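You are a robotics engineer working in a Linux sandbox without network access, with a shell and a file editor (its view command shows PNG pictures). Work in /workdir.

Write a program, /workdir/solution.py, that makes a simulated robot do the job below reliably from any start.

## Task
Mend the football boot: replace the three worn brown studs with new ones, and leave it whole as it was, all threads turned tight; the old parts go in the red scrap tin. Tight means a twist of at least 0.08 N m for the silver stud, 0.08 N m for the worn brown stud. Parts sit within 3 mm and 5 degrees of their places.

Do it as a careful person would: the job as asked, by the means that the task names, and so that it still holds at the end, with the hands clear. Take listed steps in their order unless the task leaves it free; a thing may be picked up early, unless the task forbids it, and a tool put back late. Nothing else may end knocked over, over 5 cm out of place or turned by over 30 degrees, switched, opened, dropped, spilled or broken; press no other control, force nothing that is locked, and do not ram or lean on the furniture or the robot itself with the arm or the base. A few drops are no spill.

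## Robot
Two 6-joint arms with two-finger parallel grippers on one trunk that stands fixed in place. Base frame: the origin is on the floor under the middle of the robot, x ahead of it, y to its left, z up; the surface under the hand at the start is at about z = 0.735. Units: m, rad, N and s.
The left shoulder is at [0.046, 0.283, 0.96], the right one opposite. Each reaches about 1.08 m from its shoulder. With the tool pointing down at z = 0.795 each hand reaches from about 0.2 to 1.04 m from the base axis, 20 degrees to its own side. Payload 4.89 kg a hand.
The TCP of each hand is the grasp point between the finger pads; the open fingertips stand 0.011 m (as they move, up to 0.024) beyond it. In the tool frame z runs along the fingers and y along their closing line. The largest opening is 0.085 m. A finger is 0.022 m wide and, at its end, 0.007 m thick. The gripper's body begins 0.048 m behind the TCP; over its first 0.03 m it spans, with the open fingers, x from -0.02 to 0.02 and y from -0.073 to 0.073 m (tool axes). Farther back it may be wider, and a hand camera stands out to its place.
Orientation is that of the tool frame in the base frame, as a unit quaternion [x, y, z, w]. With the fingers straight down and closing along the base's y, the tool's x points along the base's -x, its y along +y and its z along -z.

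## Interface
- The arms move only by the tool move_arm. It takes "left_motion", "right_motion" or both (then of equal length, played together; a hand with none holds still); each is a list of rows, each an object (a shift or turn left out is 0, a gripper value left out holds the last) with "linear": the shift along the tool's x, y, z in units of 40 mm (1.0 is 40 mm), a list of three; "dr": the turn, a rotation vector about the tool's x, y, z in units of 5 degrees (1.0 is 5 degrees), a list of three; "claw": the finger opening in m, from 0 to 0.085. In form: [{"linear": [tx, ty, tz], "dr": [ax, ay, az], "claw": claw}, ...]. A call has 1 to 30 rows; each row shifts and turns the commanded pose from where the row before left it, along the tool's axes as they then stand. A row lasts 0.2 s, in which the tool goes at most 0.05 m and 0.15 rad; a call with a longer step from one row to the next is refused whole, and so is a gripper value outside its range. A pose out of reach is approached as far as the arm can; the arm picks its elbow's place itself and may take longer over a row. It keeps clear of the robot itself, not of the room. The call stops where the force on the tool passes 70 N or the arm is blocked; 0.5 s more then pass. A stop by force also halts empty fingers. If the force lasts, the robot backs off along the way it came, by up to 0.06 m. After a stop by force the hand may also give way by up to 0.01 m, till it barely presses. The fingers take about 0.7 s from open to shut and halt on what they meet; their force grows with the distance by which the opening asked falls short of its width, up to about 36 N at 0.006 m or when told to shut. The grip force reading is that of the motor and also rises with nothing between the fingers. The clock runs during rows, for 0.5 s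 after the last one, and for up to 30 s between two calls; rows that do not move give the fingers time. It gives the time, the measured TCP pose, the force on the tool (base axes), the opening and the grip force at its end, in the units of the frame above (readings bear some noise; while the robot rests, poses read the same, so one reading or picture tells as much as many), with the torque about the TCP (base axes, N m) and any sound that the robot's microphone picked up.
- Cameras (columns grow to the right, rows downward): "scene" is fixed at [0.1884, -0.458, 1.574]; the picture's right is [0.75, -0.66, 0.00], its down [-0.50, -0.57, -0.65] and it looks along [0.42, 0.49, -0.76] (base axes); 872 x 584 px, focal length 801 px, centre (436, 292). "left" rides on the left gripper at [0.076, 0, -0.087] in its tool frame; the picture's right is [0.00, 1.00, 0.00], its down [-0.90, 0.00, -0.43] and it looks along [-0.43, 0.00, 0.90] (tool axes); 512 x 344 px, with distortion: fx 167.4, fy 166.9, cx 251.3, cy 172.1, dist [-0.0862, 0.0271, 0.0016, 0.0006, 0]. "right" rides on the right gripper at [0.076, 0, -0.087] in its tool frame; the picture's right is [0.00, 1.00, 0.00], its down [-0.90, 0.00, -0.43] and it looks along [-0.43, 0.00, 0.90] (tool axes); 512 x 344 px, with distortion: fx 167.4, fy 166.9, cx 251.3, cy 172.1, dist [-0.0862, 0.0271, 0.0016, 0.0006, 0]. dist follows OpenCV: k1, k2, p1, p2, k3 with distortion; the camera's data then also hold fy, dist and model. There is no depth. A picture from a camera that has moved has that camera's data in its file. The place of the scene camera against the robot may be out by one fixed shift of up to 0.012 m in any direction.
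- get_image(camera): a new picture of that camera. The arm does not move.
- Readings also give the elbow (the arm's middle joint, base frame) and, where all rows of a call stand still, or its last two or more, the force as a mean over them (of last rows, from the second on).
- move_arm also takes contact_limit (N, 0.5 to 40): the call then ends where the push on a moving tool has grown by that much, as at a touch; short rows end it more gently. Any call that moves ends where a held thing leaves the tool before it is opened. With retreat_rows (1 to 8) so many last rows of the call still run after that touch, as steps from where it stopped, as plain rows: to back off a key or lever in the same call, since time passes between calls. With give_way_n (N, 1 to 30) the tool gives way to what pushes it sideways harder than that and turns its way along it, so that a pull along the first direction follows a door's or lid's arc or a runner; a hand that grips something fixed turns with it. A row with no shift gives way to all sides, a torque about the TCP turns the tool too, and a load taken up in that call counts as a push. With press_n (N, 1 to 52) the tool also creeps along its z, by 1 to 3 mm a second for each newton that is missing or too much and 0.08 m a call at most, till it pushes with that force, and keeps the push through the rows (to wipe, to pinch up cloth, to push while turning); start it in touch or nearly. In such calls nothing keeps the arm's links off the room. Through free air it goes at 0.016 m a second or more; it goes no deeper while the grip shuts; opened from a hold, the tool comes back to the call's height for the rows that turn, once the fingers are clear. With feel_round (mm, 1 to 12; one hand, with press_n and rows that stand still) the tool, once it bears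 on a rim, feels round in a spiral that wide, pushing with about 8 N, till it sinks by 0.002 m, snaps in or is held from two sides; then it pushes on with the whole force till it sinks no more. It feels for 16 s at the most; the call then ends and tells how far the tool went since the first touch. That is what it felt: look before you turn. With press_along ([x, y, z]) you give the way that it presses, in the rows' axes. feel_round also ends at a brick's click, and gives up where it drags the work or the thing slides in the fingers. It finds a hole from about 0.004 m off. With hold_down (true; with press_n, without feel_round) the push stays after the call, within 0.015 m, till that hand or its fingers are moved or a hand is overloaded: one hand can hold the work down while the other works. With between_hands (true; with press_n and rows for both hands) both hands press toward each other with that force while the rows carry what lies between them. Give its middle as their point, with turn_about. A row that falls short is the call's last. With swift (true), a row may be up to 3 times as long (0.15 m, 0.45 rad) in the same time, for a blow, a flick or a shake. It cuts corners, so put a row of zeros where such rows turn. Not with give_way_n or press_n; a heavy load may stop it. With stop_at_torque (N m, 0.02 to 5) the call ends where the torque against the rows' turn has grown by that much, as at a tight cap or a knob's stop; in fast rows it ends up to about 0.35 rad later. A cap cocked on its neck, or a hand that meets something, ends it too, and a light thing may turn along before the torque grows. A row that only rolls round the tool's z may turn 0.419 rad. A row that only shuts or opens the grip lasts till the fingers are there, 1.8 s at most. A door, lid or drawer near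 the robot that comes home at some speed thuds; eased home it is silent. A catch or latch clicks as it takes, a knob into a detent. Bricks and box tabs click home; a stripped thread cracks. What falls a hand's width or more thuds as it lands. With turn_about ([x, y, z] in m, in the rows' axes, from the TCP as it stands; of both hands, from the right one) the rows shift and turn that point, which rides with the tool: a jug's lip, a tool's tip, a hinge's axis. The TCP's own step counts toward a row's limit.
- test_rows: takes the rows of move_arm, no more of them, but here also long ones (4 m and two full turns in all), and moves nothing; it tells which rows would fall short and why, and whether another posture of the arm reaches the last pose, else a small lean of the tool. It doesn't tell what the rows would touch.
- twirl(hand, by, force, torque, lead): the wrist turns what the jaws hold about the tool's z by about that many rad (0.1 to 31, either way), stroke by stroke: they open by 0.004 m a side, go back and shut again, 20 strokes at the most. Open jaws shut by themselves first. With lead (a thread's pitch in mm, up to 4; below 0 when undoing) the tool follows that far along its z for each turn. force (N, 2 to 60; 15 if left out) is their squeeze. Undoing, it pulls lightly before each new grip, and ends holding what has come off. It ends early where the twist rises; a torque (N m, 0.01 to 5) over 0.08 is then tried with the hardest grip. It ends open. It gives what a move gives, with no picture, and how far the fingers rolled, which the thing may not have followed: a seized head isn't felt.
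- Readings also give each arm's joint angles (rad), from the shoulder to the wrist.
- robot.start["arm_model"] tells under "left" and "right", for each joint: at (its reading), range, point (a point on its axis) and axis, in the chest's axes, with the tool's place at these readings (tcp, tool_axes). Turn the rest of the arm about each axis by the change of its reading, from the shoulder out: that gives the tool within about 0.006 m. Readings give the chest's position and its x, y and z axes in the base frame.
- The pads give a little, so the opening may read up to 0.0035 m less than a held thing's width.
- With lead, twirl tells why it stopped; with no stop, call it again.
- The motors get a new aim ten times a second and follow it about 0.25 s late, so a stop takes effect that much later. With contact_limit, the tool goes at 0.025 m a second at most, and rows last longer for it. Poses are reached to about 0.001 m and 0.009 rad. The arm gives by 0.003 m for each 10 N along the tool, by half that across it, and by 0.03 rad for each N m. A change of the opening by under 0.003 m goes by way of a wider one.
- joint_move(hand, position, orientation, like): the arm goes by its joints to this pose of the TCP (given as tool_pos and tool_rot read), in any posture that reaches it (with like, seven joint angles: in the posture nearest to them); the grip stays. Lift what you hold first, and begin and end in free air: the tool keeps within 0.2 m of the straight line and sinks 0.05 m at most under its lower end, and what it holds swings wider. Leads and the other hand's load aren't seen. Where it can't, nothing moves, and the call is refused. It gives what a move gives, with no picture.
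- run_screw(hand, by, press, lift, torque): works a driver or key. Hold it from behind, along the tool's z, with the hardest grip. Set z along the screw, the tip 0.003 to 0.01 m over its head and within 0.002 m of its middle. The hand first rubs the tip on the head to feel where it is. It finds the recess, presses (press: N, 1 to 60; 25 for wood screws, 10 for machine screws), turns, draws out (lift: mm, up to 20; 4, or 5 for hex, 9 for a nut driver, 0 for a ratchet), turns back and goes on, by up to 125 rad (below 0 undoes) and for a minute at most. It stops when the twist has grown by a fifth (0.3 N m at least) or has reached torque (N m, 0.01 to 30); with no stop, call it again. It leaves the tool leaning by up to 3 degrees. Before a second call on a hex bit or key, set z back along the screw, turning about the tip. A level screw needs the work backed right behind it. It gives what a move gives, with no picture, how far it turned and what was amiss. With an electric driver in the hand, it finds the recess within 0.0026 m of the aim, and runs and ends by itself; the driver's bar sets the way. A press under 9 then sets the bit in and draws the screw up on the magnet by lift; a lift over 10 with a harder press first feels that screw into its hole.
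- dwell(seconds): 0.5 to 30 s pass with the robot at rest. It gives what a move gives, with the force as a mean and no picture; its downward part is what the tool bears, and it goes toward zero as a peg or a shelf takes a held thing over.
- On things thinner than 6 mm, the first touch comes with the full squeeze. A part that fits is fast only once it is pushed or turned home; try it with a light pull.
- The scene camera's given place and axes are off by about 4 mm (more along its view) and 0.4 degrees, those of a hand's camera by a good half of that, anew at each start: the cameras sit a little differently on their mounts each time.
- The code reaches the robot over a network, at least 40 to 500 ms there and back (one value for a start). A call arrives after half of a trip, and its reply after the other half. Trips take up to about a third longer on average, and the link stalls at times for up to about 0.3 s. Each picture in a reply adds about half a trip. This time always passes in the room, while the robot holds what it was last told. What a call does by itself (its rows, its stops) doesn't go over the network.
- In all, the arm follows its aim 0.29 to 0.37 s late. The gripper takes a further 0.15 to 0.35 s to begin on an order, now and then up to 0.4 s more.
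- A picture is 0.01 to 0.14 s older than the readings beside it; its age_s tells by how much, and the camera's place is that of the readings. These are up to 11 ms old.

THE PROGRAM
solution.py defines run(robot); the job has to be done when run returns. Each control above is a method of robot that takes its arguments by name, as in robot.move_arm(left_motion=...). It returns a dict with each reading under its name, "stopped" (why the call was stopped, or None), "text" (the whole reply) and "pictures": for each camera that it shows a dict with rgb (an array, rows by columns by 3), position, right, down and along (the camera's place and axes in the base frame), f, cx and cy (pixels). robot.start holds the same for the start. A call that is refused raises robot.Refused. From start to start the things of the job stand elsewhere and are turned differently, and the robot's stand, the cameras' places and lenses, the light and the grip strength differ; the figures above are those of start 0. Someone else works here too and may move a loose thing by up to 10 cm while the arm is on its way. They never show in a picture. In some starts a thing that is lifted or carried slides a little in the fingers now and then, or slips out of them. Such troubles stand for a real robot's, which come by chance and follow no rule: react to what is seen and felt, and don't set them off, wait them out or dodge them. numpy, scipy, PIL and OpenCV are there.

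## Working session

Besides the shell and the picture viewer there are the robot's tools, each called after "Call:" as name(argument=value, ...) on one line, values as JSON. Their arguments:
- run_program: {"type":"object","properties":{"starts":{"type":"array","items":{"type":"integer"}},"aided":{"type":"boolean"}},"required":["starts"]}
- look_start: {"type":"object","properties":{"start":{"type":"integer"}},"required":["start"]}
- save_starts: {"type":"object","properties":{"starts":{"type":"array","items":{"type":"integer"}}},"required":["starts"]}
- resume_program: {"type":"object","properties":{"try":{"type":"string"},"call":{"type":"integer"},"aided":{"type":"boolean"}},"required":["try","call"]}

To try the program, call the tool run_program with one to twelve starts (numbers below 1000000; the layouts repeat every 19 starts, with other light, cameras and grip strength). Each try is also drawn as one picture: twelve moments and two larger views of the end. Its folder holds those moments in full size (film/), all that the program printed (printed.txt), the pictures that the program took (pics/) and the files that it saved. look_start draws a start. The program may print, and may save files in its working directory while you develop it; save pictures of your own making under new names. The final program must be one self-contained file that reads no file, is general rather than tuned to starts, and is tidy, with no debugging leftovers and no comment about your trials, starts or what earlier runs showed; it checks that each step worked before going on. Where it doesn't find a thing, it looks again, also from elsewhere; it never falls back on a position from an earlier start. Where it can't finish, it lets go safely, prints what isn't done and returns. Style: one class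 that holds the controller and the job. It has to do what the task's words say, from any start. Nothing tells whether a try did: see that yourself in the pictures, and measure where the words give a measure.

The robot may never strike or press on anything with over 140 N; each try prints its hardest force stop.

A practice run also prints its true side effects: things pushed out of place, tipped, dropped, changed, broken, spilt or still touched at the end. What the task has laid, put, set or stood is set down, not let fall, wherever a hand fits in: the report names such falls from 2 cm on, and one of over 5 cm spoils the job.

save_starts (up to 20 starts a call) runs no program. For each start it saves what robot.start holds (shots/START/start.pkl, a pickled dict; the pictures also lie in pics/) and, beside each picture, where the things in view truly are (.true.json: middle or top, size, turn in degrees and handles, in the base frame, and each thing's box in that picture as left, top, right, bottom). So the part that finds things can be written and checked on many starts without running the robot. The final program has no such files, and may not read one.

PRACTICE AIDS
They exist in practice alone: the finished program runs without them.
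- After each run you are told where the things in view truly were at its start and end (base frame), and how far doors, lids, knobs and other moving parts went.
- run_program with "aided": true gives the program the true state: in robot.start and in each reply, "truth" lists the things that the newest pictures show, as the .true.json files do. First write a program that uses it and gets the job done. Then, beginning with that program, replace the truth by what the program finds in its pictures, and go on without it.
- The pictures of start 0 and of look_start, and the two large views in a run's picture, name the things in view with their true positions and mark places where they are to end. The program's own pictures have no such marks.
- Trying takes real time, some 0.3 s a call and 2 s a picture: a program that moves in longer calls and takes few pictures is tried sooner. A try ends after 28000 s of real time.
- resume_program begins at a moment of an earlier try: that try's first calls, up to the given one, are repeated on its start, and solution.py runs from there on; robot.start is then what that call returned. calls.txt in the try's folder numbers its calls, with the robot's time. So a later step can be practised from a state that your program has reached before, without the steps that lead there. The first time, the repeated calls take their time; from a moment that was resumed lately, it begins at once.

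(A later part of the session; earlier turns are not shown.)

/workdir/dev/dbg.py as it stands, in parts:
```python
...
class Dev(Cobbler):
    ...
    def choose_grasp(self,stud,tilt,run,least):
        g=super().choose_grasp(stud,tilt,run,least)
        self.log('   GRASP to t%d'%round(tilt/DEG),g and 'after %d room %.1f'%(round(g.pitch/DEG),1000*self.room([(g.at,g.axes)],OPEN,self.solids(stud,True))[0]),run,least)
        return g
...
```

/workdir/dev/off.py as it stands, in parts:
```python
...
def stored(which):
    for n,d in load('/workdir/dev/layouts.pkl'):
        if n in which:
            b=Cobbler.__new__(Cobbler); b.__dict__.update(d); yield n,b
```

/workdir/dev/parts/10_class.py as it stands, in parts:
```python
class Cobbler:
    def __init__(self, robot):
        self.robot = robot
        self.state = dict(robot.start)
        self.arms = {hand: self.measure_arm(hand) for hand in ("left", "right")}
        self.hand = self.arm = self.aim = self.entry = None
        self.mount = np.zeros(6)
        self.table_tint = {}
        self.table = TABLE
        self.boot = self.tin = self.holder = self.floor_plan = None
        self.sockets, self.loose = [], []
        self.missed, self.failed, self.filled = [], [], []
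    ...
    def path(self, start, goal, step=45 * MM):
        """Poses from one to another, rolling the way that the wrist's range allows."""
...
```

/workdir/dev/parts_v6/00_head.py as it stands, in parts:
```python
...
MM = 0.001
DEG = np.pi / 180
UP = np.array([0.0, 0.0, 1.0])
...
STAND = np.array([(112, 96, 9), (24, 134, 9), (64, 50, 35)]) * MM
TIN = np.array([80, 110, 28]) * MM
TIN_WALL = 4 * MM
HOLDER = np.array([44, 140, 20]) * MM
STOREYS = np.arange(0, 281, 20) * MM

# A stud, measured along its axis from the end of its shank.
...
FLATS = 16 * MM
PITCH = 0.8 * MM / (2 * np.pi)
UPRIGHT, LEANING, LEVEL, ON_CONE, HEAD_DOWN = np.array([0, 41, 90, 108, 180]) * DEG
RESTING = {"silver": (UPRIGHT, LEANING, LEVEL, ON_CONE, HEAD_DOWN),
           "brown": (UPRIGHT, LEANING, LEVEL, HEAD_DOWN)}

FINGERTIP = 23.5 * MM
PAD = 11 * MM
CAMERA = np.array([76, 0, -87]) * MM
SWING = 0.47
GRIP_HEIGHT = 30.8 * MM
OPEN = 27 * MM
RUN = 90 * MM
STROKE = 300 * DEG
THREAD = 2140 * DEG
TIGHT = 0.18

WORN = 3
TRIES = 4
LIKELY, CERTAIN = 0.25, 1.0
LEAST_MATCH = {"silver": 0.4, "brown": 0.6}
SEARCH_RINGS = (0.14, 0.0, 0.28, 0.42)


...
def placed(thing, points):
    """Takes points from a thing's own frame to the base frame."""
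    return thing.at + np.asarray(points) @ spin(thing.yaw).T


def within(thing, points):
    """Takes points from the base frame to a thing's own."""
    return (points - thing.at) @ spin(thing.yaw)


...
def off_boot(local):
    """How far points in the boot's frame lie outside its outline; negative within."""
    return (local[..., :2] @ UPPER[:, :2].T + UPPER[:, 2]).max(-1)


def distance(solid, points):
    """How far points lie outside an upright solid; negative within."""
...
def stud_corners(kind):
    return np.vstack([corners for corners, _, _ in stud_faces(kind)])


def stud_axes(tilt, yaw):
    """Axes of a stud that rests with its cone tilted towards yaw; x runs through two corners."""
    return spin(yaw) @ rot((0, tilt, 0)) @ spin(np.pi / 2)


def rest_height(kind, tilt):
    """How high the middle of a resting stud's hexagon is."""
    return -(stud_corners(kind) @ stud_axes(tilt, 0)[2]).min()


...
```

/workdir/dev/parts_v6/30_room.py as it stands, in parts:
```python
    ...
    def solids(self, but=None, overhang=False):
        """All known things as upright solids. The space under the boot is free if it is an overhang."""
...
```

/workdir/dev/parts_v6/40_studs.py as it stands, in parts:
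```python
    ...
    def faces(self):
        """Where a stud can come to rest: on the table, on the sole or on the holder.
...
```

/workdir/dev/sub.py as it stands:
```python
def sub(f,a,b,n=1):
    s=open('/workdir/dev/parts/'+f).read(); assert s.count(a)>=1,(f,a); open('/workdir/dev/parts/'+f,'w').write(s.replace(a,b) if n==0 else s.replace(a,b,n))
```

Call:
run_program(starts=[224,225,226,227,228,229,230,252,271,290,259,260])

```text
start 224: the program ran to its end; ended at 1477 s after 690 calls; force stops 0; side effects: none; picture: runs/029_start224/film.png
truly, at the start (base frame, m): silver stud middle [0.585, -0.181, 0.746], turned 123.0 degrees; silver stud middle [0.699, -0.052, 0.853], turned -90.0 degrees; silver stud middle [0.649, -0.174, 0.853], turned -90.0 degrees; silver stud middle [0.775, 0.123, 0.746], turned 158.0 degrees; silver stud middle [0.757, -0.016, 0.746], turned -94.0 degrees; silver stud middle [0.706, -0.23, 0.853], turned -90.0 degrees; worn brown stud middle [0.657, -0.052, 0.849], turned -90.0 degrees; worn brown stud middle [0.707, -0.174, 0.849], turned -90.0 degrees; worn brown stud middle [0.656, -0.23, 0.849], turned -90.0 degrees; scrap tin top [0.68, -0.291, 0.739], turned -142.0 degrees; stud holder middle [0.678, 0.042, 0.745], turned -90.0 degrees; red lace middle [0.67, 0.212, 0.745]; red lace tip middle [0.665, 0.222, 0.738], turned -91.0 degrees
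truly, at the end (base frame, m): silver stud middle [0.657, -0.052, 0.853], turned 51.0 degrees; silver stud middle [0.699, -0.052, 0.853], turned -90.0 degrees; silver stud middle [0.649, -0.174, 0.853], turned -90.0 degrees; silver stud middle [0.656, -0.23, 0.853], turned -26.0 degrees; silver stud middle [0.707, -0.174, 0.853], turned 56.0 degrees; silver stud middle [0.706, -0.23, 0.853], turned -90.0 degrees; worn brown stud middle [0.711, -0.32, 0.747], turned 49.0 degrees; worn brown stud middle [0.673, -0.298, 0.746], turned 65.0 degrees; worn brown stud middle [0.678, -0.318, 0.747], turned -9.0 degrees; red scrap tin middle [0.68, -0.291, 0.749], turned -142.0 degrees; leaflet middle [0.922, -0.113, 0.868], turned -86.0 degrees; stud holder middle [0.678, 0.042, 0.745], turned -90.0 degrees

start 225: the program ran to its end; ended at 1570 s after 757 calls; force stops 0; side effects: none; picture: runs/029_start225/film.png
truly, at the start (base frame, m): silver stud middle [0.614, -0.003, 0.746], turned -155.0 degrees; silver stud middle [0.599, -0.152, 0.853], turned -90.0 degrees; silver stud middle [0.549, -0.274, 0.853], turned -90.0 degrees; silver stud middle [0.673, -0.005, 0.746], turned 129.0 degrees; silver stud middle [0.597, -0.097, 0.746], turned -4.0 degrees; silver stud middle [0.606, -0.33, 0.853], turned -90.0 degrees; worn brown stud middle [0.557, -0.152, 0.849], turned -90.0 degrees; worn brown stud middle [0.607, -0.274, 0.849], turned -90.0 degrees; worn brown stud middle [0.556, -0.33, 0.849], turned -90.0 degrees; scrap tin top [0.482, -0.322, 0.739], turned -156.0 degrees; red lace middle [0.57, 0.112, 0.745]; stud holder middle [0.578, -0.058, 0.745], turned -90.0 degrees; red lace tip middle [0.565, 0.122, 0.738], turned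 -91.0 degrees; red scrap tin middle [0.482, -0.322, 0.749], turned -156.0 degrees
truly, at the end (base frame, m): silver stud middle [0.607, -0.274, 0.853], turned -150.0 degrees; silver stud middle [0.599, -0.152, 0.853], turned -90.0 degrees; silver stud middle [0.549, -0.274, 0.853], turned -90.0 degrees; silver stud middle [0.556, -0.33, 0.853], turned -95.0 degrees; silver stud middle [0.557, -0.152, 0.853], turned 44.0 degrees; silver stud middle [0.606, -0.33, 0.853], turned -90.0 degrees; worn brown stud middle [0.482, -0.329, 0.746], turned 28.0 degrees; worn brown stud middle [0.489, -0.296, 0.747], turned -30.0 degrees; worn brown stud middle [0.461, -0.319, 0.747], turned 30.0 degrees; scrap tin top [0.482, -0.324, 0.739], turned -156.0 degrees; red scrap tin middle [0.482, -0.324, 0.749], turned -156.0 degrees; leaflet middle [0.823, -0.268, 0.868], turned -77.0 degrees; stud holder middle [0.578, -0.058, 0.745], turned -90.0 degrees
Looking again, since a silver stud is not where it was seen.

start 226: the program ran to its end; ended at 1251 s after 611 calls; force stops 0; side effects: none; picture: runs/029_start226/film.png
truly, at the start (base frame, m): silver stud middle [0.742, 0.099, 0.746], turned -134.0 degrees; silver stud middle [0.799, 0.048, 0.853], turned -90.0 degrees; silver stud middle [0.749, -0.074, 0.853], turned -90.0 degrees; silver stud middle [0.883, -0.028, 0.746], turned -107.0 degrees; silver stud middle [0.654, 0.035, 0.746], turned -47.0 degrees; silver stud middle [0.806, -0.13, 0.853], turned -90.0 degrees; worn brown stud middle [0.757, 0.048, 0.849], turned -90.0 degrees; worn brown stud middle [0.807, -0.074, 0.849], turned -90.0 degrees; worn brown stud middle [0.756, -0.13, 0.849], turned -90.0 degrees; scrap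 tin top [0.775, -0.207, 0.739], turned 125.0 degrees; stud holder middle [0.778, 0.142, 0.745], turned -90.0 degrees; red lace middle [0.77, 0.312, 0.745]; red lace tip middle [0.765, 0.322, 0.738], turned -91.0 degrees; red scrap tin middle [0.775, -0.207, 0.749], turned 125.0 degrees
truly, at the end (base frame, m): silver stud middle [0.807, -0.074, 0.853], turned -15.0 degrees; silver stud middle [0.799, 0.048, 0.853], turned -90.0 degrees; silver stud middle [0.749, -0.074, 0.853], turned -90.0 degrees; silver stud middle [0.756, -0.13, 0.853], turned -138.0 degrees; silver stud middle [0.757, 0.048, 0.853], turned -19.0 degrees; silver stud middle [0.806, -0.13, 0.853], turned -90.0 degrees; worn brown stud middle [0.765, -0.212, 0.747], turned 30.0 degrees; worn brown stud middle [0.799, -0.207, 0.747], turned 120.0 degrees; worn brown stud middle [0.751, -0.223, 0.747], turned 30.0 degrees; scrap tin top [0.775, -0.207, 0.739], turned 125.0 degrees; red scrap tin middle [0.775, -0.207, 0.749], turned 125.0 degrees; leaflet middle [1.039, -0.081, 0.868], turned -81.0 degrees; stud holder middle [0.778, 0.142, 0.745], turned -90.0 degrees

start 227: the program ran to its end; ended at 1134 s after 652 calls; force stops 0; side effects: none; picture: runs/029_start227/film.png
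truly, at the start (base frame, m): silver stud middle [0.73, -0.044, 0.746], turned -44.0 degrees; silver stud middle [0.649, -0.002, 0.853], turned -90.0 degrees; silver stud middle [0.599, -0.124, 0.853], turned -90.0 degrees; silver stud middle [0.749, -0.132, 0.746], turned -89.0 degrees; silver stud middle [0.618, 0.146, 0.746], turned -131.0 degrees; silver stud middle [0.656, -0.18, 0.853], turned -90.0 degrees; worn brown stud middle [0.607, -0.002, 0.849], turned -90.0 degrees; worn brown stud middle [0.657, -0.124, 0.849], turned -90.0 degrees; worn brown stud middle [0.606, -0.18, 0.849], turned -90.0 degrees; scrap tin top [0.651, -0.254, 0.739], turned 95.0 degrees; red scrap tin middle [0.651, -0.254, 0.749], turned 95.0 degrees; leaflet middle [0.893, -0.275, 0.868], turned -88.0 degrees; stud holder middle [0.628, 0.092, 0.745], turned -90.0 degrees; red lace middle [0.62, 0.262, 0.745]; red lace tip middle [0.615, 0.272, 0.738], turned -91.0 degrees
truly, at the end (base frame, m): silver stud middle [0.606, -0.18, 0.853], turned 100.0 degrees; silver stud middle [0.649, -0.002, 0.853], turned -90.0 degrees; silver stud middle [0.599, -0.124, 0.853], turned -90.0 degrees; silver stud middle [0.657, -0.124, 0.853], turned -135.0 degrees; silver stud middle [0.607, -0.002, 0.853], turned -64.0 degrees; silver stud middle [0.656, -0.18, 0.853], turned -90.0 degrees; worn brown stud middle [0.668, -0.258, 0.746], turned 49.0 degrees; worn brown stud middle [0.634, -0.266, 0.746], turned 110.0 degrees; worn brown stud middle [0.661, -0.24, 0.747], turned 120.0 degrees; scrap tin top [0.651, -0.254, 0.739], turned 95.0 degrees; red scrap tin middle [0.651, -0.254, 0.749], turned 95.0 degrees; leaflet middle [0.893, -0.275, 0.868], turned -88.0 degrees; stud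 holder middle [0.628, 0.092, 0.745], turned -90.0 degrees

start 228: the program ran to its end; ended at 1327 s after 745 calls; force stops 0; side effects: none; picture: runs/029_start228/film.png
truly, at the start (base frame, m): silver stud middle [0.519, 0.054, 0.746], turned -129.0 degrees; silver stud middle [0.599, 0.048, 0.853], turned -90.0 degrees; silver stud middle [0.549, -0.074, 0.853], turned -90.0 degrees; silver stud middle [0.599, 0.106, 0.746], turned -164.0 degrees; silver stud middle [0.669, -0.163, 0.746], turned -68.0 degrees; silver stud middle [0.606, -0.13, 0.853], turned -90.0 degrees; worn brown stud middle [0.557, 0.048, 0.849], turned -90.0 degrees; worn brown stud middle [0.607, -0.074, 0.849], turned -90.0 degrees; worn brown stud middle [0.556, -0.13, 0.849], turned -90.0 degrees; scrap tin top [0.578, -0.263, 0.739], turned -90.0 degrees; red scrap tin middle [0.578, -0.263, 0.749], turned -90.0 degrees; stud holder middle [0.578, 0.142, 0.745], turned -90.0 degrees; leaflet middle [0.841, -0.08, 0.868], turned -100.0 degrees
truly, at the end (base frame, m): silver stud middle [0.607, -0.074, 0.853], turned -130.0 degrees; silver stud middle [0.599, 0.048, 0.853], turned -90.0 degrees; silver stud middle [0.549, -0.074, 0.853], turned -90.0 degrees; silver stud middle [0.556, -0.13, 0.853], turned -134.0 degrees; silver stud middle [0.557, 0.048, 0.853], turned -59.0 degrees; silver stud middle [0.606, -0.13, 0.853], turned -90.0 degrees; worn brown stud middle [0.584, -0.264, 0.747], turned 45.0 degrees; worn brown stud middle [0.554, -0.26, 0.747], turned 0.0 degrees; worn brown stud middle [0.607, -0.265, 0.747], turned 0.0 degrees; scrap tin top [0.578, -0.263, 0.739], turned -90.0 degrees; red scrap tin middle [0.578, -0.263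, 0.749], turned -90.0 degrees; leaflet middle [0.841, -0.08, 0.868], turned -100.0 degrees; stud holder middle [0.578, 0.142, 0.745], turned -90.0 degrees

start 229: the program ran to its end; ended at 1494 s after 714 calls; force stops 0; side effects: none; picture: runs/029_start229/film.png
truly, at the start (base frame, m): silver stud middle [0.489, 0.016, 0.746], turned -49.0 degrees; silver stud middle [0.649, -0.002, 0.853], turned -90.0 degrees; silver stud middle [0.599, -0.124, 0.853], turned -90.0 degrees; silver stud middle [0.656, 0.046, 0.746], turned -144.0 degrees; silver stud middle [0.55, 0.139, 0.746], turned -13.0 degrees; silver stud middle [0.656, -0.18, 0.853], turned -90.0 degrees; worn brown stud middle [0.607, -0.002, 0.849], turned -90.0 degrees; worn brown stud middle [0.657, -0.124, 0.849], turned -90.0 degrees; worn brown stud middle [0.606, -0.18, 0.849], turned -90.0 degrees; scrap tin top [0.526, -0.136, 0.739], turned -37.0 degrees; red lace middle [0.62, 0.263, 0.745]; stud holder middle [0.628, 0.092, 0.745], turned -90.0 degrees; red lace tip middle [0.615, 0.272, 0.738], turned -91.0 degrees; red scrap tin middle [0.526, -0.136, 0.749], turned -37.0 degrees; leaflet middle [0.914, -0.149, 0.868], turned -88.0 degrees
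truly, at the end (base frame, m): silver stud middle [0.657, -0.124, 0.853], turned -75.0 degrees; silver stud middle [0.649, -0.002, 0.853], turned -90.0 degrees; silver stud middle [0.599, -0.124, 0.853], turned -90.0 degrees; silver stud middle [0.607, -0.002, 0.853], turned -124.0 degrees; silver stud middle [0.606, -0.18, 0.853], turned 42.0 degrees; silver stud middle [0.656, -0.18, 0.853], turned -90.0 degrees; worn brown stud middle [0.523, -0.14, 0.746], turned -64.0 degrees; worn brown stud middle [0.523, -0.117, 0.747], turned -30.0 degrees; worn brown stud middle [0.507, -0.164, 0.747], turned 60.0 degrees; scrap tin top [0.525, -0.139, 0.739], turned -37.0 degrees; red scrap tin middle [0.525, -0.139, 0.749], turned -37.0 degrees; leaflet middle [0.914, -0.149, 0.868], turned -88.0 degrees; stud holder middle [0.628, 0.092, 0.745], turned -90.0 degrees

start 230: the program ran to its end; ended at 1378 s after 629 calls; force stops 0; side effects: none; picture: runs/029_start230/film.png
truly, at the start (base frame, m): silver stud middle [0.488, 0.035, 0.746], turned -146.0 degrees; silver stud middle [0.599, 0.048, 0.853], turned -90.0 degrees; silver stud middle [0.549, -0.074, 0.853], turned -90.0 degrees; silver stud middle [0.688, -0.02, 0.746], turned 45.0 degrees; silver stud middle [0.692, -0.091, 0.746], turned -19.0 degrees; silver stud middle [0.606, -0.13, 0.853], turned -90.0 degrees; worn brown stud middle [0.557, 0.048, 0.849], turned -90.0 degrees; worn brown stud middle [0.607, -0.074, 0.849], turned -90.0 degrees; worn brown stud middle [0.556, -0.13, 0.849], turned -90.0 degrees; scrap tin top [0.568, -0.22, 0.739], turned -14.0 degrees; stud holder middle [0.578, 0.142, 0.745], turned -90.0 degrees; red lace middle [0.57, 0.312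, 0.745]; red lace tip middle [0.565, 0.322, 0.738], turned -91.0 degrees; red scrap tin middle [0.568, -0.22, 0.749], turned -14.0 degrees; leaflet middle [0.856, -0.099, 0.868], turned -88.0 degrees
truly, at the end (base frame, m): silver stud middle [0.557, 0.048, 0.853], turned 61.0 degrees; silver stud middle [0.599, 0.048, 0.853], turned -90.0 degrees; silver stud middle [0.549, -0.074, 0.853], turned -90.0 degrees; silver stud middle [0.556, -0.13, 0.853], turned 46.0 degrees; silver stud middle [0.607, -0.074, 0.853], turned -71.0 degrees; silver stud middle [0.606, -0.13, 0.853], turned -90.0 degrees; worn brown stud middle [0.56, -0.25, 0.747], turned 15.0 degrees; worn brown stud middle [0.569, -0.22, 0.747], turned 75.0 degrees; worn brown stud middle [0.571, -0.198, 0.746], turned 14.0 degrees; scrap tin top [0.568, -0.22, 0.739], turned -14.0 degrees; red scrap tin middle [0.568, -0.22, 0.749], turned -14.0 degrees; leaflet middle [0.856, -0.099, 0.868], turned -88.0 degrees; stud holder middle [0.578, 0.142, 0.745], turned -90.0 degrees

start 252: the program ran to its end; ended at 1585 s after 791 calls; force stops 0; side effects: none; picture: runs/029_start252/film.png
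truly, at the start (base frame, m): silver stud middle [0.49, 0.085, 0.743], turned -115.0 degrees; silver stud middle [0.699, -0.002, 0.853], turned -90.0 degrees; silver stud middle [0.649, -0.124, 0.853], turned -90.0 degrees; silver stud middle [0.778, -0.074, 0.746], turned 32.0 degrees; silver stud middle [0.699, 0.15, 0.743], turned -164.0 degrees; silver stud middle [0.706, -0.18, 0.853], turned -90.0 degrees; worn brown stud middle [0.657, -0.002, 0.849], turned -90.0 degrees; worn brown stud middle [0.707, -0.124, 0.849], turned -90.0 degrees; worn brown stud middle [0.656, -0.18, 0.849], turned -90.0 degrees; scrap tin top [0.59, -0.252, 0.739], turned -106.0 degrees; stud holder middle [0.611, 0.117, 0.745], turned -97.0 degrees; red lace middle [0.67, 0.263, 0.745]; red scrap tin middle [0.59, -0.252, 0.749], turned -106.0 degrees; red lace tip middle [0.665, 0.272, 0.738], turned -91.0 degrees
truly, at the end (base frame, m): silver stud middle [0.656, -0.18, 0.853], turned -20.0 degrees; silver stud middle [0.699, -0.002, 0.853], turned -90.0 degrees; silver stud middle [0.649, -0.124, 0.853], turned -90.0 degrees; silver stud middle [0.707, -0.124, 0.853], turned 164.0 degrees; silver stud middle [0.657, -0.002, 0.853], turned 114.0 degrees; silver stud middle [0.706, -0.18, 0.853], turned -90.0 degrees; worn brown stud middle [0.59, -0.252, 0.747], turned 30.0 degrees; worn brown stud middle [0.562, -0.244, 0.747], turned 165.0 degrees; worn brown stud middle [0.618, -0.262, 0.746], turned 152.0 degrees; scrap tin top [0.59, -0.252, 0.739], turned -106.0 degrees; red scrap tin middle [0.59, -0.252, 0.749], turned -106.0 degrees; leaflet middle [0.943, -0.197, 0.868], turned -97.0 degrees; stud holder middle [0.611, 0.117, 0.745], turned -97.0 degrees
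Looking again, since the fingers did not close on a stud.
Looking again, since a silver stud is not where it was seen.

start 271: the program ran to its end; ended at 1545 s after 755 calls; force stops 0; side effects: none; picture: runs/029_start271/film.png
truly, at the start (base frame, m): silver stud middle [0.49, 0.085, 0.743], turned -115.0 degrees; silver stud middle [0.699, -0.002, 0.853], turned -90.0 degrees; silver stud middle [0.649, -0.124, 0.853], turned -90.0 degrees; silver stud middle [0.778, -0.074, 0.746], turned 32.0 degrees; silver stud middle [0.699, 0.15, 0.743], turned -164.0 degrees; silver stud middle [0.706, -0.18, 0.853], turned -90.0 degrees; worn brown stud middle [0.657, -0.002, 0.849], turned -90.0 degrees; worn brown stud middle [0.707, -0.124, 0.849], turned -90.0 degrees; worn brown stud middle [0.656, -0.18, 0.849], turned -90.0 degrees; scrap tin top [0.59, -0.252, 0.739], turned -106.0 degrees; stud holder middle [0.611, 0.117, 0.745], turned -98.0 degrees; red scrap tin middle [0.59, -0.252, 0.749], turned -106.0 degrees; red lace middle [0.67, 0.262, 0.745]; red lace tip middle [0.665, 0.272, 0.738], turned -91.0 degrees; leaflet middle [0.943, -0.198, 0.868], turned -97.0 degrees
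truly, at the end (base frame, m): silver stud middle [0.657, -0.002, 0.853], turned 160.0 degrees; silver stud middle [0.699, -0.002, 0.853], turned -90.0 degrees; silver stud middle [0.649, -0.124, 0.853], turned -90.0 degrees; silver stud middle [0.656, -0.18, 0.853], turned -140.0 degrees; silver stud middle [0.707, -0.124, 0.853], turned 163.0 degrees; silver stud middle [0.706, -0.18, 0.853], turned -90.0 degrees; worn brown stud middle [0.591, -0.253, 0.747], turned 30.0 degrees; worn brown stud middle [0.563, -0.245, 0.747], turned 165.0 degrees; worn brown stud middle [0.618, -0.262, 0.746], turned 152.0 degrees; scrap tin top [0.59, -0.252, 0.739], turned -106.0 degrees; red scrap tin middle [0.59, -0.252, 0.749], turned -106.0 degrees; leaflet middle [0.943, -0.198, 0.868], turned -97.0 degrees; stud holder middle [0.611, 0.117, 0.745], turned -98.0 degrees

start 290: the program ran to its end; ended at 1426 s after 681 calls; force stops 0; side effects: none; picture: runs/029_start290/film.png
truly, at the start (base frame, m): silver stud middle [0.49, 0.085, 0.743], turned -115.0 degrees; silver stud middle [0.699, -0.002, 0.853], turned -90.0 degrees; silver stud middle [0.649, -0.124, 0.853], turned -90.0 degrees; silver stud middle [0.778, -0.074, 0.746], turned 32.0 degrees; silver stud middle [0.699, 0.15, 0.743], turned -164.0 degrees; silver stud middle [0.706, -0.18, 0.853], turned -90.0 degrees; worn brown stud middle [0.657, -0.002, 0.849], turned -90.0 degrees; worn brown stud middle [0.707, -0.124, 0.849], turned -90.0 degrees; worn brown stud middle [0.656, -0.18, 0.849], turned -90.0 degrees; scrap tin top [0.59, -0.252, 0.739], turned -106.0 degrees; red scrap tin middle [0.59, -0.252, 0.749], turned -106.0 degrees; stud holder middle [0.611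, 0.117, 0.745], turned -97.0 degrees; red lace middle [0.67, 0.263, 0.745]; red lace tip middle [0.665, 0.272, 0.738], turned -91.0 degrees; leaflet middle [0.943, -0.197, 0.868], turned -97.0 degrees
truly, at the end (base frame, m): silver stud middle [0.657, -0.002, 0.853], turned 174.0 degrees; silver stud middle [0.699, -0.002, 0.853], turned -90.0 degrees; silver stud middle [0.649, -0.124, 0.853], turned -90.0 degrees; silver stud middle [0.656, -0.18, 0.853], turned -140.0 degrees; silver stud middle [0.707, -0.124, 0.853], turned 104.0 degrees; silver stud middle [0.706, -0.18, 0.853], turned -90.0 degrees; worn brown stud middle [0.59, -0.252, 0.747], turned 30.0 degrees; worn brown stud middle [0.562, -0.244, 0.747], turned 165.0 degrees; worn brown stud middle [0.617, -0.262, 0.746], turned 152.0 degrees; scrap tin top [0.59, -0.252, 0.739], turned -106.0 degrees; red scrap tin middle [0.59, -0.252, 0.749], turned -106.0 degrees; leaflet middle [0.943, -0.197, 0.868], turned -97.0 degrees; stud holder middle [0.611, 0.117, 0.745], turned -97.0 degrees

start 259: the program ran to its end; ended at 1273 s after 633 calls; force stops 0; side effects: none; picture: runs/029_start259/film.png
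truly, at the start (base frame, m): silver stud middle [0.721, -0.085, 0.746], turned 131.0 degrees; silver stud middle [0.849, 0.048, 0.853], turned -90.0 degrees; silver stud middle [0.799, -0.074, 0.853], turned -90.0 degrees; silver stud middle [0.908, -0.066, 0.746], turned 132.0 degrees; silver stud middle [0.758, 0.164, 0.746], turned 85.0 degrees; silver stud middle [0.856, -0.13, 0.853], turned -90.0 degrees; worn brown stud middle [0.807, 0.048, 0.849], turned -90.0 degrees; worn brown stud middle [0.857, -0.074, 0.849], turned -90.0 degrees; worn brown stud middle [0.806, -0.13, 0.849], turned -90.0 degrees; scrap tin top [0.845, -0.209, 0.739], turned 71.0 degrees; stud holder middle [0.758, 0.125, 0.745], turned -53.0 degrees
truly, at the end (base frame, m): silver stud middle [0.807, 0.048, 0.853], turned -67.0 degrees; silver stud middle [0.849, 0.048, 0.853], turned -90.0 degrees; silver stud middle [0.799, -0.074, 0.853], turned -90.0 degrees; silver stud middle [0.806, -0.13, 0.853], turned -78.0 degrees; silver stud middle [0.857, -0.074, 0.853], turned 103.0 degrees; silver stud middle [0.856, -0.13, 0.853], turned -90.0 degrees; worn brown stud middle [0.856, -0.214, 0.746], turned 51.0 degrees; worn brown stud middle [0.828, -0.219, 0.747], turned 73.0 degrees; worn brown stud middle [0.878, -0.221, 0.747], turned 165.0 degrees; scrap tin top [0.845, -0.209, 0.739], turned 71.0 degrees; red scrap tin middle [0.845, -0.209, 0.749], turned 71.0 degrees; leaflet middle [1.097, -0.119, 0.868], turned -94.0 degrees; stud holder middle [0.758, 0.124, 0.745], turned -53.0 degrees

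start 260: the program ran to its end; ended at 1658 s after 842 calls; force stops 0; side effects: none; picture: runs/029_start260/film.png
truly, at the start (base frame, m): silver stud middle [0.64, 0.219, 0.746], turned -112.0 degrees; silver stud middle [0.749, 0.048, 0.853], turned -90.0 degrees; silver stud middle [0.699, -0.074, 0.853], turned -90.0 degrees; silver stud middle [0.67, 0.094, 0.743], turned 156.0 degrees; silver stud middle [0.839, -0.14, 0.746], turned -7.0 degrees; silver stud middle [0.756, -0.13, 0.853], turned -90.0 degrees; worn brown stud middle [0.707, 0.048, 0.849], turned -90.0 degrees; worn brown stud middle [0.757, -0.074, 0.849], turned -90.0 degrees; worn brown stud middle [0.706, -0.13, 0.849], turned -90.0 degrees; scrap tin top [0.619, -0.124, 0.739], turned 134.0 degrees; red scrap tin middle [0.619, -0.124, 0.749], turned 134.0 degrees; stud holder middle [0.728, 0.142, 0.745], turned -90.0 degrees; red lace middle [0.72, 0.312, 0.745]; red lace tip middle [0.715, 0.322, 0.738], turned -91.0 degrees
truly, at the end (base frame, m): silver stud middle [0.757, -0.074, 0.853], turned -74.0 degrees; silver stud middle [0.749, 0.048, 0.853], turned -90.0 degrees; silver stud middle [0.699, -0.074, 0.853], turned -90.0 degrees; silver stud middle [0.706, -0.13, 0.853], turned -77.0 degrees; silver stud middle [0.707, 0.048, 0.853], turned -3.0 degrees; silver stud middle [0.756, -0.13, 0.853], turned -90.0 degrees; worn brown stud middle [0.615, -0.13, 0.747], turned 90.0 degrees; worn brown stud middle [0.636, -0.108, 0.747], turned 30.0 degrees; worn brown stud middle [0.596, -0.146, 0.747], turned 45.0 degrees; scrap tin top [0.619, -0.124, 0.739], turned 134.0 degrees; red scrap tin middle [0.619, -0.124, 0.749], turned 134.0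 degrees; leaflet middle [1.024, -0.131, 0.868], turned -89.0 degrees; stud holder middle [0.728, 0.142, 0.745], turned -90.0 degrees
Looking again, since the fingers did not close on a stud.
Looking again, since a silver stud is not where it was seen.
```

View /workdir/runs/029_start224/film.png

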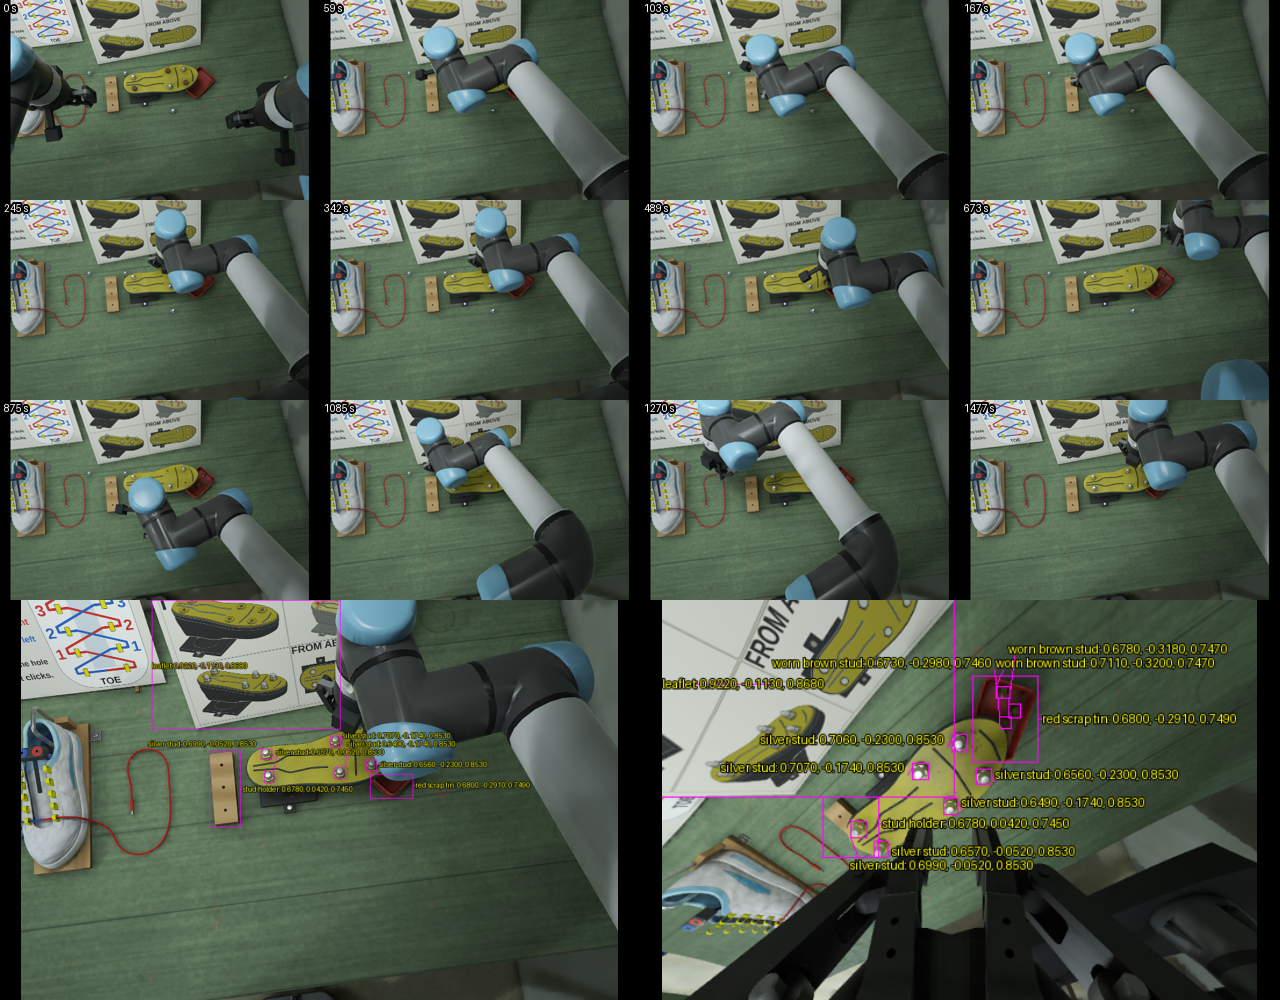

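```bash
cd /workdir/dev; cat t41.py; ls t4*.py t5*.py; head -c 1500 t42.py; python3 - <<'E'
from off import *
for n,b in stored(range(0,1000)):
    S=b.solids()
    out=[]
    for s in b.loose:
        if s.score>0.25:
            p=np.append(s.at[:2],b.table+0.005)[None]
            o=[x for x in b.solids(s,True)]
            out.append((within(b.boot,p)[0,:2]*1000).round().astype(int).tolist()+[round(1000*min(distance(x,p)[0] for x in o))])
    print(n,b.boot.at.round(3),out,'tin',(within(b.boot,b.tin.at)[:2]*1000).round(),'hold',b.holder and (within(b.boot,b.holder.at)[:2]*1000).round())
E
```

```text
from off import *
for n,b in stored([int(sys.argv[1])]):
  b.loose=[]
  for u,v,yaw in eval(sys.argv[2]):
        p=placed(b.boot,(u*MM,v*MM,0)); p[2]=b.table; b.tin=Record(at=p,yaw=b.boot.yaw+yaw*DEG); b.filled=[]; out=[]; t=time.time()
        def enter(p,A,run):
            p=p+12*MM*(-A[:,2] if run else UP); b.state.update(right_tool_pos=p,right_tool_rot=Rotation.from_matrix(A).as_quat()); out.append('%.0f/%d/%s'%(1000*b.room([(p,A)],OPEN,b.solids(None,True))[0],np.degrees(np.arccos(min(1,-A[2,2]))),'R' if run else '')); return 12*MM
        b.enter=enter; b.look_at_tin=b.release=lambda:0
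        for i in range(3):
            b.held=Record(kind='brown',at=UP*(GRIP_HEIGHT-HEX_MIDDLE),tilt=UPRIGHT,pitch=0.,ready=False)
            try: b.discard()
            except RuntimeError: out.append('-'); break
        print(n,u,v,yaw,out,'%.0fs'%(time.time()-t),flush=True)
t4.py
t40.py
t41.py
t42.py
t43.py
t44.py
t45.py
t46.py
t47.py
t48.py
t49.py
t5.py
t50.py
from off import *
d='/workdir/runs/025_start202'
b=make(load(d+'/start.pkl')); b.use('left'); rows=[]
for ns in ((263,264,265),):
    V=[]
    for n in ns:
        f=d+'/p%03d.pkl'%n; D=load(f); world(b,D); v=view(b,f,'left'); v.rgb=D['pic']['rgb']; V.append(v)
    rows.append(np.hstack([crop(b,v,(0.531,0.104,0.743),45,300) for v in V]))
    print(b.table_tint)
    for v in V:
        s=b.overhead(v,np.array((0.531,0.104,0.745)),0.003,0.001); print(s.red.mean(),s.blue.mean(),s.light.mean())
cv2.imwrite('m.png',np.vstack(rows))
0 [ 0.58 -0.05  0.84] [[-105, -59, 11], [-156, 21, 15], [112, 92, 64]] tin [216.  -0.] hold [-193.   -0.]
1 [ 0.63 -0.1   0.84] [[-118, -140, 82], [-239, -77, 26], [-145, 28, 19], [-98, -22, -4]] tin [  37. -102.] hold [-193.    1.]
2 [ 0.58 -0.05  0.84] [[-85, -90, 23], [-30, 109, 51], [40, 116, 60], [-97, -21, -4]] tin [170.  -9.] hold [-194.   -0.]
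3 [ 0.78 -0.15  0.84] [[-15, -133, 65], [-89, -112, 46], [63, -99, 74]] tin [217.  -0.] hold [-194.    0.]
4 [ 0.68 -0.05  0.84] [[-211, -83, 11], [-182, 93, 24], [67, 111, 73], [-97, -21, -4]] tin [158.   7.] hold [-194.   -1.]
5 [ 0.68 -0.1   0.84] [[-185, -186, 52], [-249, 20, 22], [-25, 101, 47], [-98, -21, -4]] tin [152. -88.] hold [-218.  -66.]
6 [ 0.68 -0.1   0.84] [[-53, -143, 56], [-43, -77, 18], [-232, -49, 15], [-97, -21, -4]] tin [166.  28.] hold [-195.   -1.]
7 [ 0.63 -0.1   0.84] [[-45, -132, 33], [-63, -91, 24], [-254, -21, 38]] tin [  59. -114.] hold [-194.    0.]
8 [ 0.58 -0.05  0.84] [[-15, -78, 30], [-262, -22, 45], [-68, 85, 18]] tin [215.   0.] hold [-195.   -1.]
9 [ 0.58 -0.05  0.84] [[34, -99, 70], [-228, -73, 13], [-93, 83, 19], [-98, -21, -4]] tin [216.   0.] hold [-194.    0.]
10 [ 0.58 -0.05  0.84] [[-150, -61, 20], [-210, 112, 40]] tin [215.  -0.] hold [-193.    1.]
12 [ 0.83 -0.05  0.84] [[35, -106, 76], [-216, -71, 10], [16, 80, 44], [-97, -21, -4]] tin [160.  17.] hold [-176.  -70.]
13 [ 0.73 -0.05  0.84] [[-274, -89, 63], [-144, -57, 20], [90, 113, 95]] tin [  74. -109.] hold [-194.   -0.]
14 [ 0.73 -0.05  0.84] [[12, -117, 52], [66, -86, 52], [-147, 65, 26]] tin [166.  -2.] hold [-195.    0.]
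15 [ 0.68 -0.15  0.84] [[30, -93, 63], [-135, 79, 32], [-278, 100, 68], [-97, -21, -4]] tin [142.   2.] hold [-195.   -1.]
16 [ 0.58 -0.25  0.84] [[-154, 20, 18], [-247, 36, 31], [-247, 96, 40]] tin [ 72. -96.] hold [-195.    0.]
17 [ 0.78 -0.05  0.84] [[-85, -125, 58], [-150, -36, 21], [-23, 105, 52], [-97, -21, -4]] tin [157.  -3.] hold [-193.   -0.]
18 [ 0.63 -0.1   0.84] [[-246, -10, 30], [-57, 102, 35], [32, 121, 79], [-98, -21, -4]] tin [157.  23.] hold [-194.    1.]
```

```bash
cd /workdir/dev; cat > t51.py <<'E'
from off import *
seed=int(sys.argv[1]); rng=np.random.default_rng(seed); res=[]
L=list(stored(range(19))); t0=time.time()
while time.time()-t0<float(sys.argv[2]):
    n,b=L[rng.integers(len(L))]; b.loose=[]; b.failed=[]; b.held=None
    u,v=rng.uniform(-290,150),rng.uniform(-200,200)
    p=placed(b.boot,(u*MM,v*MM,0)); p[2]=b.table
    tilt=[UPRIGHT,LEVEL,ON_CONE][rng.choice(3,p=[0.5,0.3,0.2])]; yaw=rng.uniform(0,6.28)
    at=p+UP*rest_height('silver',tilt)
    pts=at+stud_corners('silver')@stud_axes(tilt,yaw).T
    S=b.solids(None,True)
    c=min(distance(s,pts).min() for s in S)
    if c<0.0005 or c>0.03 or (np.abs(within(b.tin,at))<TIN/2)[:2].all(): continue
    st=Record(at=at,tilt=tilt,yaw=yaw,kind='silver',face=b.faces()[0],score=1)
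    ways=[(LEVEL if tilt>LEVEL else UPRIGHT,0.0),(tilt,0.0),(tilt,RUN)]
    r='none'
    for least in (0.0,-3*MM):
        for i,w in enumerate(dict.fromkeys(ways)):
            g=b.choose_grasp(st,*w,least)
            if g: r='ok' if least==0 else 'feel'; break
        if g: break
    res.append((n,round(u),round(v),round(tilt/DEG),round(yaw/DEG),round(c*1000,1),round(1000*off_boot(within(b.boot,at))),r))
    print(*res[-1],flush=True)
E
(OMP_NUM_THREADS=1 python3 t51.py 1 480 > o51a.txt &  OMP_NUM_THREADS=1 python3 t51.py 2 480 > o51b.txt; wait); cat o51?.txt | awk '{k=($7>5?"out":"under")" "($4==0?"up":"lying")" "$8; c[k]++} END{for(k in c) print k,c[k]}' | sort; cat o51?.txt | grep -v ok | sort -k7 -n | column -c 200
```

```text
out lying ok 21
out up feel 1
out up ok 46
under lying feel 1
under lying none 7
under up feel 1
under up none 5
under up ok 3bash: column: command not found
```

```bash
cd /workdir/dev; cat o51?.txt | awk '$7<=5 || $8!="ok"' | sort -k2 -n
```

```text
15 -5 34 0 19 0.8 -10 none
0 -2 -28 108 227 3.0 -16 none
10 0 18 0 163 5.2 -27 none
1 3 -18 90 302 7.5 -26 none
0 15 9 0 142 16.4 -37 none
16 15 8 0 246 16.1 -37 none
8 15 15 108 264 19.7 -30 none
6 19 -17 108 301 23.6 -27 none
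15 27 -42 0 346 28.0 -3 ok
8 27 21 90 175 27.6 -26 none
0 28 28 90 265 27.9 -19 none
7 34 -7 90 232 29.0 -38 none
8 34 36 0 247 23.0 -11 ok
1 42 15 0 284 24.3 -33 none
12 62 9 0 247 29.0 -40 feel
7 83 -42 108 310 1.7 2 feel
5 117 -18 0 113 3.9 0 ok
15 133 58 0 256 1.5 31 feel
```

```bash
cd /workdir/dev; cp -r parts parts_v7; cat > /tmp/e.py <<'E'
import sys; sys.path.insert(0,'/workdir/dev')
from sub import sub
sub('00_head.py','''TIN = np.array([80, 110, 28]) * MM
TIN_WALL = 4 * MM
HOLDER = np.array([44, 140, 20]) * MM
STOREYS = np.arange(0, 281, 20) * MM
''','''
# The sizes of the scrap tin and the stud holder, and the heights at which free space is mapped.
TIN = np.array([80, 110, 28]) * MM
TIN_WALL = 4 * MM
HOLDER = np.array([44, 140, 20]) * MM
STOREYS = np.arange(0, 281, 20) * MM
''')
sub('00_head.py','''PITCH = 0.8 * MM / (2 * np.pi)
UPRIGHT,''','''PITCH = 0.8 * MM / (2 * np.pi)

# The tilts at which a stud can come to rest.
UPRIGHT,''')
sub('00_head.py','''FINGERTIP = 23.5 * MM
PAD = 11 * MM
CAMERA = np.array([76, 0, -87]) * MM
SWING = 0.47
GRIP_HEIGHT = 30.8 * MM
OPEN = 27 * MM
RUN = 90 * MM
STROKE = 300 * DEG
THREAD = 2140 * DEG
TIGHT = 0.18

WORN = 3
TRIES = 4
LIKELY, CERTAIN = 0.25, 1.0
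LEAST_MATCH = {"silver": 0.4, "brown": 0.6}
SEARCH_RINGS = (0.14, 0.0, 0.28, 0.42)
''','''# The hand.
FINGERTIP = 23.5 * MM  # beyond the TCP, with the fingers nearly shut
PAD = 11 * MM  # half a finger's width
CAMERA = np.array([76, 0, -87]) * MM
SWING = 0.47  # how far to either side of the boot the wrist may go
GRIP_HEIGHT = 30.8 * MM  # of the TCP over the end of a mounted stud's shank
OPEN = 27 * MM  # lets the fingers turn round a stud
RUN = 90 * MM  # the length of a slanted way in under the boot

# The threads.
STROKE = 300 * DEG  # the wrist's roll from one grip to the next
THREAD = 2140 * DEG  # from the start of a thread to its seat
TIGHT = 0.18  # N m; leaves a margin for the noise of the reading

# The job and the search for loose studs.
WORN = 3
TRIES = 4
LIKELY, CERTAIN = 0.25, 1.0
LEAST_MATCH = {"silver": 0.4, "brown": 0.6}
SEARCH_RINGS = (0.14, 0.0, 0.28, 0.42)
''')
sub('10_class.py','''class Cobbler:
''','''class Cobbler:
    """Controls one arm, keeps a model of the bench up to date and works through the job."""

''')
E
python3 /tmp/e.py; ./mk.sh dbg.py x4.py; sed -n 1,75p ../solution.py
```

```text
"""Mends the football boot: the worn brown studs go into the scrap tin, new ones are screwed in."""
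from types import SimpleNamespace as Record

import cv2
import numpy as np
from scipy import ndimage, optimize, spatial
from scipy.spatial.transform import Rotation

MM = 0.001
DEG = np.pi / 180
UP = np.array([0.0, 0.0, 1.0])
TABLE = 0.735

# The boot on its last, in mm along it (towards the toe) and across it.
SOLE_HEIGHT = 109.3 * MM
OUTLINE = np.array([(-133, -1, 1), (-128, -20, 20), (-118, -29, 30), (-100, -35, 36), (-80, -36, 37),
                    (-35, -37, 35), (0, -43, 40), (20, -45, 45), (50, -47, 49), (70, -44, 49),
                    (90, -37, 45), (110, -24, 36), (124, -7, 23), (130, 7, 9)]) * MM
SOLE = np.array([(u, v, 0) for u, *edges in OUTLINE for v in edges])
UPPER = spatial.ConvexHull(SOLE[:, :2] * (1.02, 1)).equations
UNDERSIDE = np.array([(-10, 20, 100, 130), (30, 43, 61, 80)]) * MM
SHOULDER = 16 * MM
SOCKETS = np.array([(-98, 21, 0), (-98, -21, 0), (24, 29, 0), (24, -29, 0),
                    (80, 28, 0), (80, -22, 0)]) * MM
WAIST = np.array([-35, 0, 0]) * MM
BOSS = 3 * MM
STAND_AT = np.array([-70, 0, 0]) * MM
STAND = np.array([(112, 96, 9), (24, 134, 9), (64, 50, 35)]) * MM

# The sizes of the scrap tin and the stud holder, and the heights at which free space is mapped.
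TIN = np.array([80, 110, 28]) * MM
TIN_WALL = 4 * MM
HOLDER = np.array([44, 140, 20]) * MM
STOREYS = np.arange(0, 281, 20) * MM

# A stud, measured along its axis from the end of its shank.
SHANK = 5.4 * MM
HEX_MIDDLE = 9.2 * MM
HEX_TOP = 13 * MM
LENGTH = {"silver": 22.4 * MM, "brown": 15.5 * MM}
FLATS = 16 * MM
PITCH = 0.8 * MM / (2 * np.pi)

# The tilts at which a stud can come to rest.
UPRIGHT, LEANING, LEVEL, ON_CONE, HEAD_DOWN = np.array([0, 41, 90, 108, 180]) * DEG
RESTING = {"silver": (UPRIGHT, LEANING, LEVEL, ON_CONE, HEAD_DOWN),
           "brown": (UPRIGHT, LEANING, LEVEL, HEAD_DOWN)}

# The hand.
FINGERTIP = 23.5 * MM  # beyond the TCP, with the fingers nearly shut
PAD = 11 * MM  # half a finger's width
CAMERA = np.array([76, 0, -87]) * MM
SWING = 0.47  # how far to either side of the boot the wrist may go
GRIP_HEIGHT = 30.8 * MM  # of the TCP over the end of a mounted stud's shank
OPEN = 27 * MM  # lets the fingers turn round a stud
RUN = 90 * MM  # the length of a slanted way in under the boot

# The threads.
STROKE = 300 * DEG  # the wrist's roll from one grip to the next
THREAD = 2140 * DEG  # from the start of a thread to its seat
TIGHT = 0.18  # N m; leaves a margin for the noise of the reading

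# The job and the search for loose studs.
WORN = 3
TRIES = 4
LIKELY, CERTAIN = 0.25, 1.0
LEAST_MATCH = {"silver": 0.4, "brown": 0.6}
SEARCH_RINGS = (0.14, 0.0, 0.28, 0.42)


def rot(vector):
    return Rotation.from_rotvec(vector).as_matrix()


def spin(angle):
```

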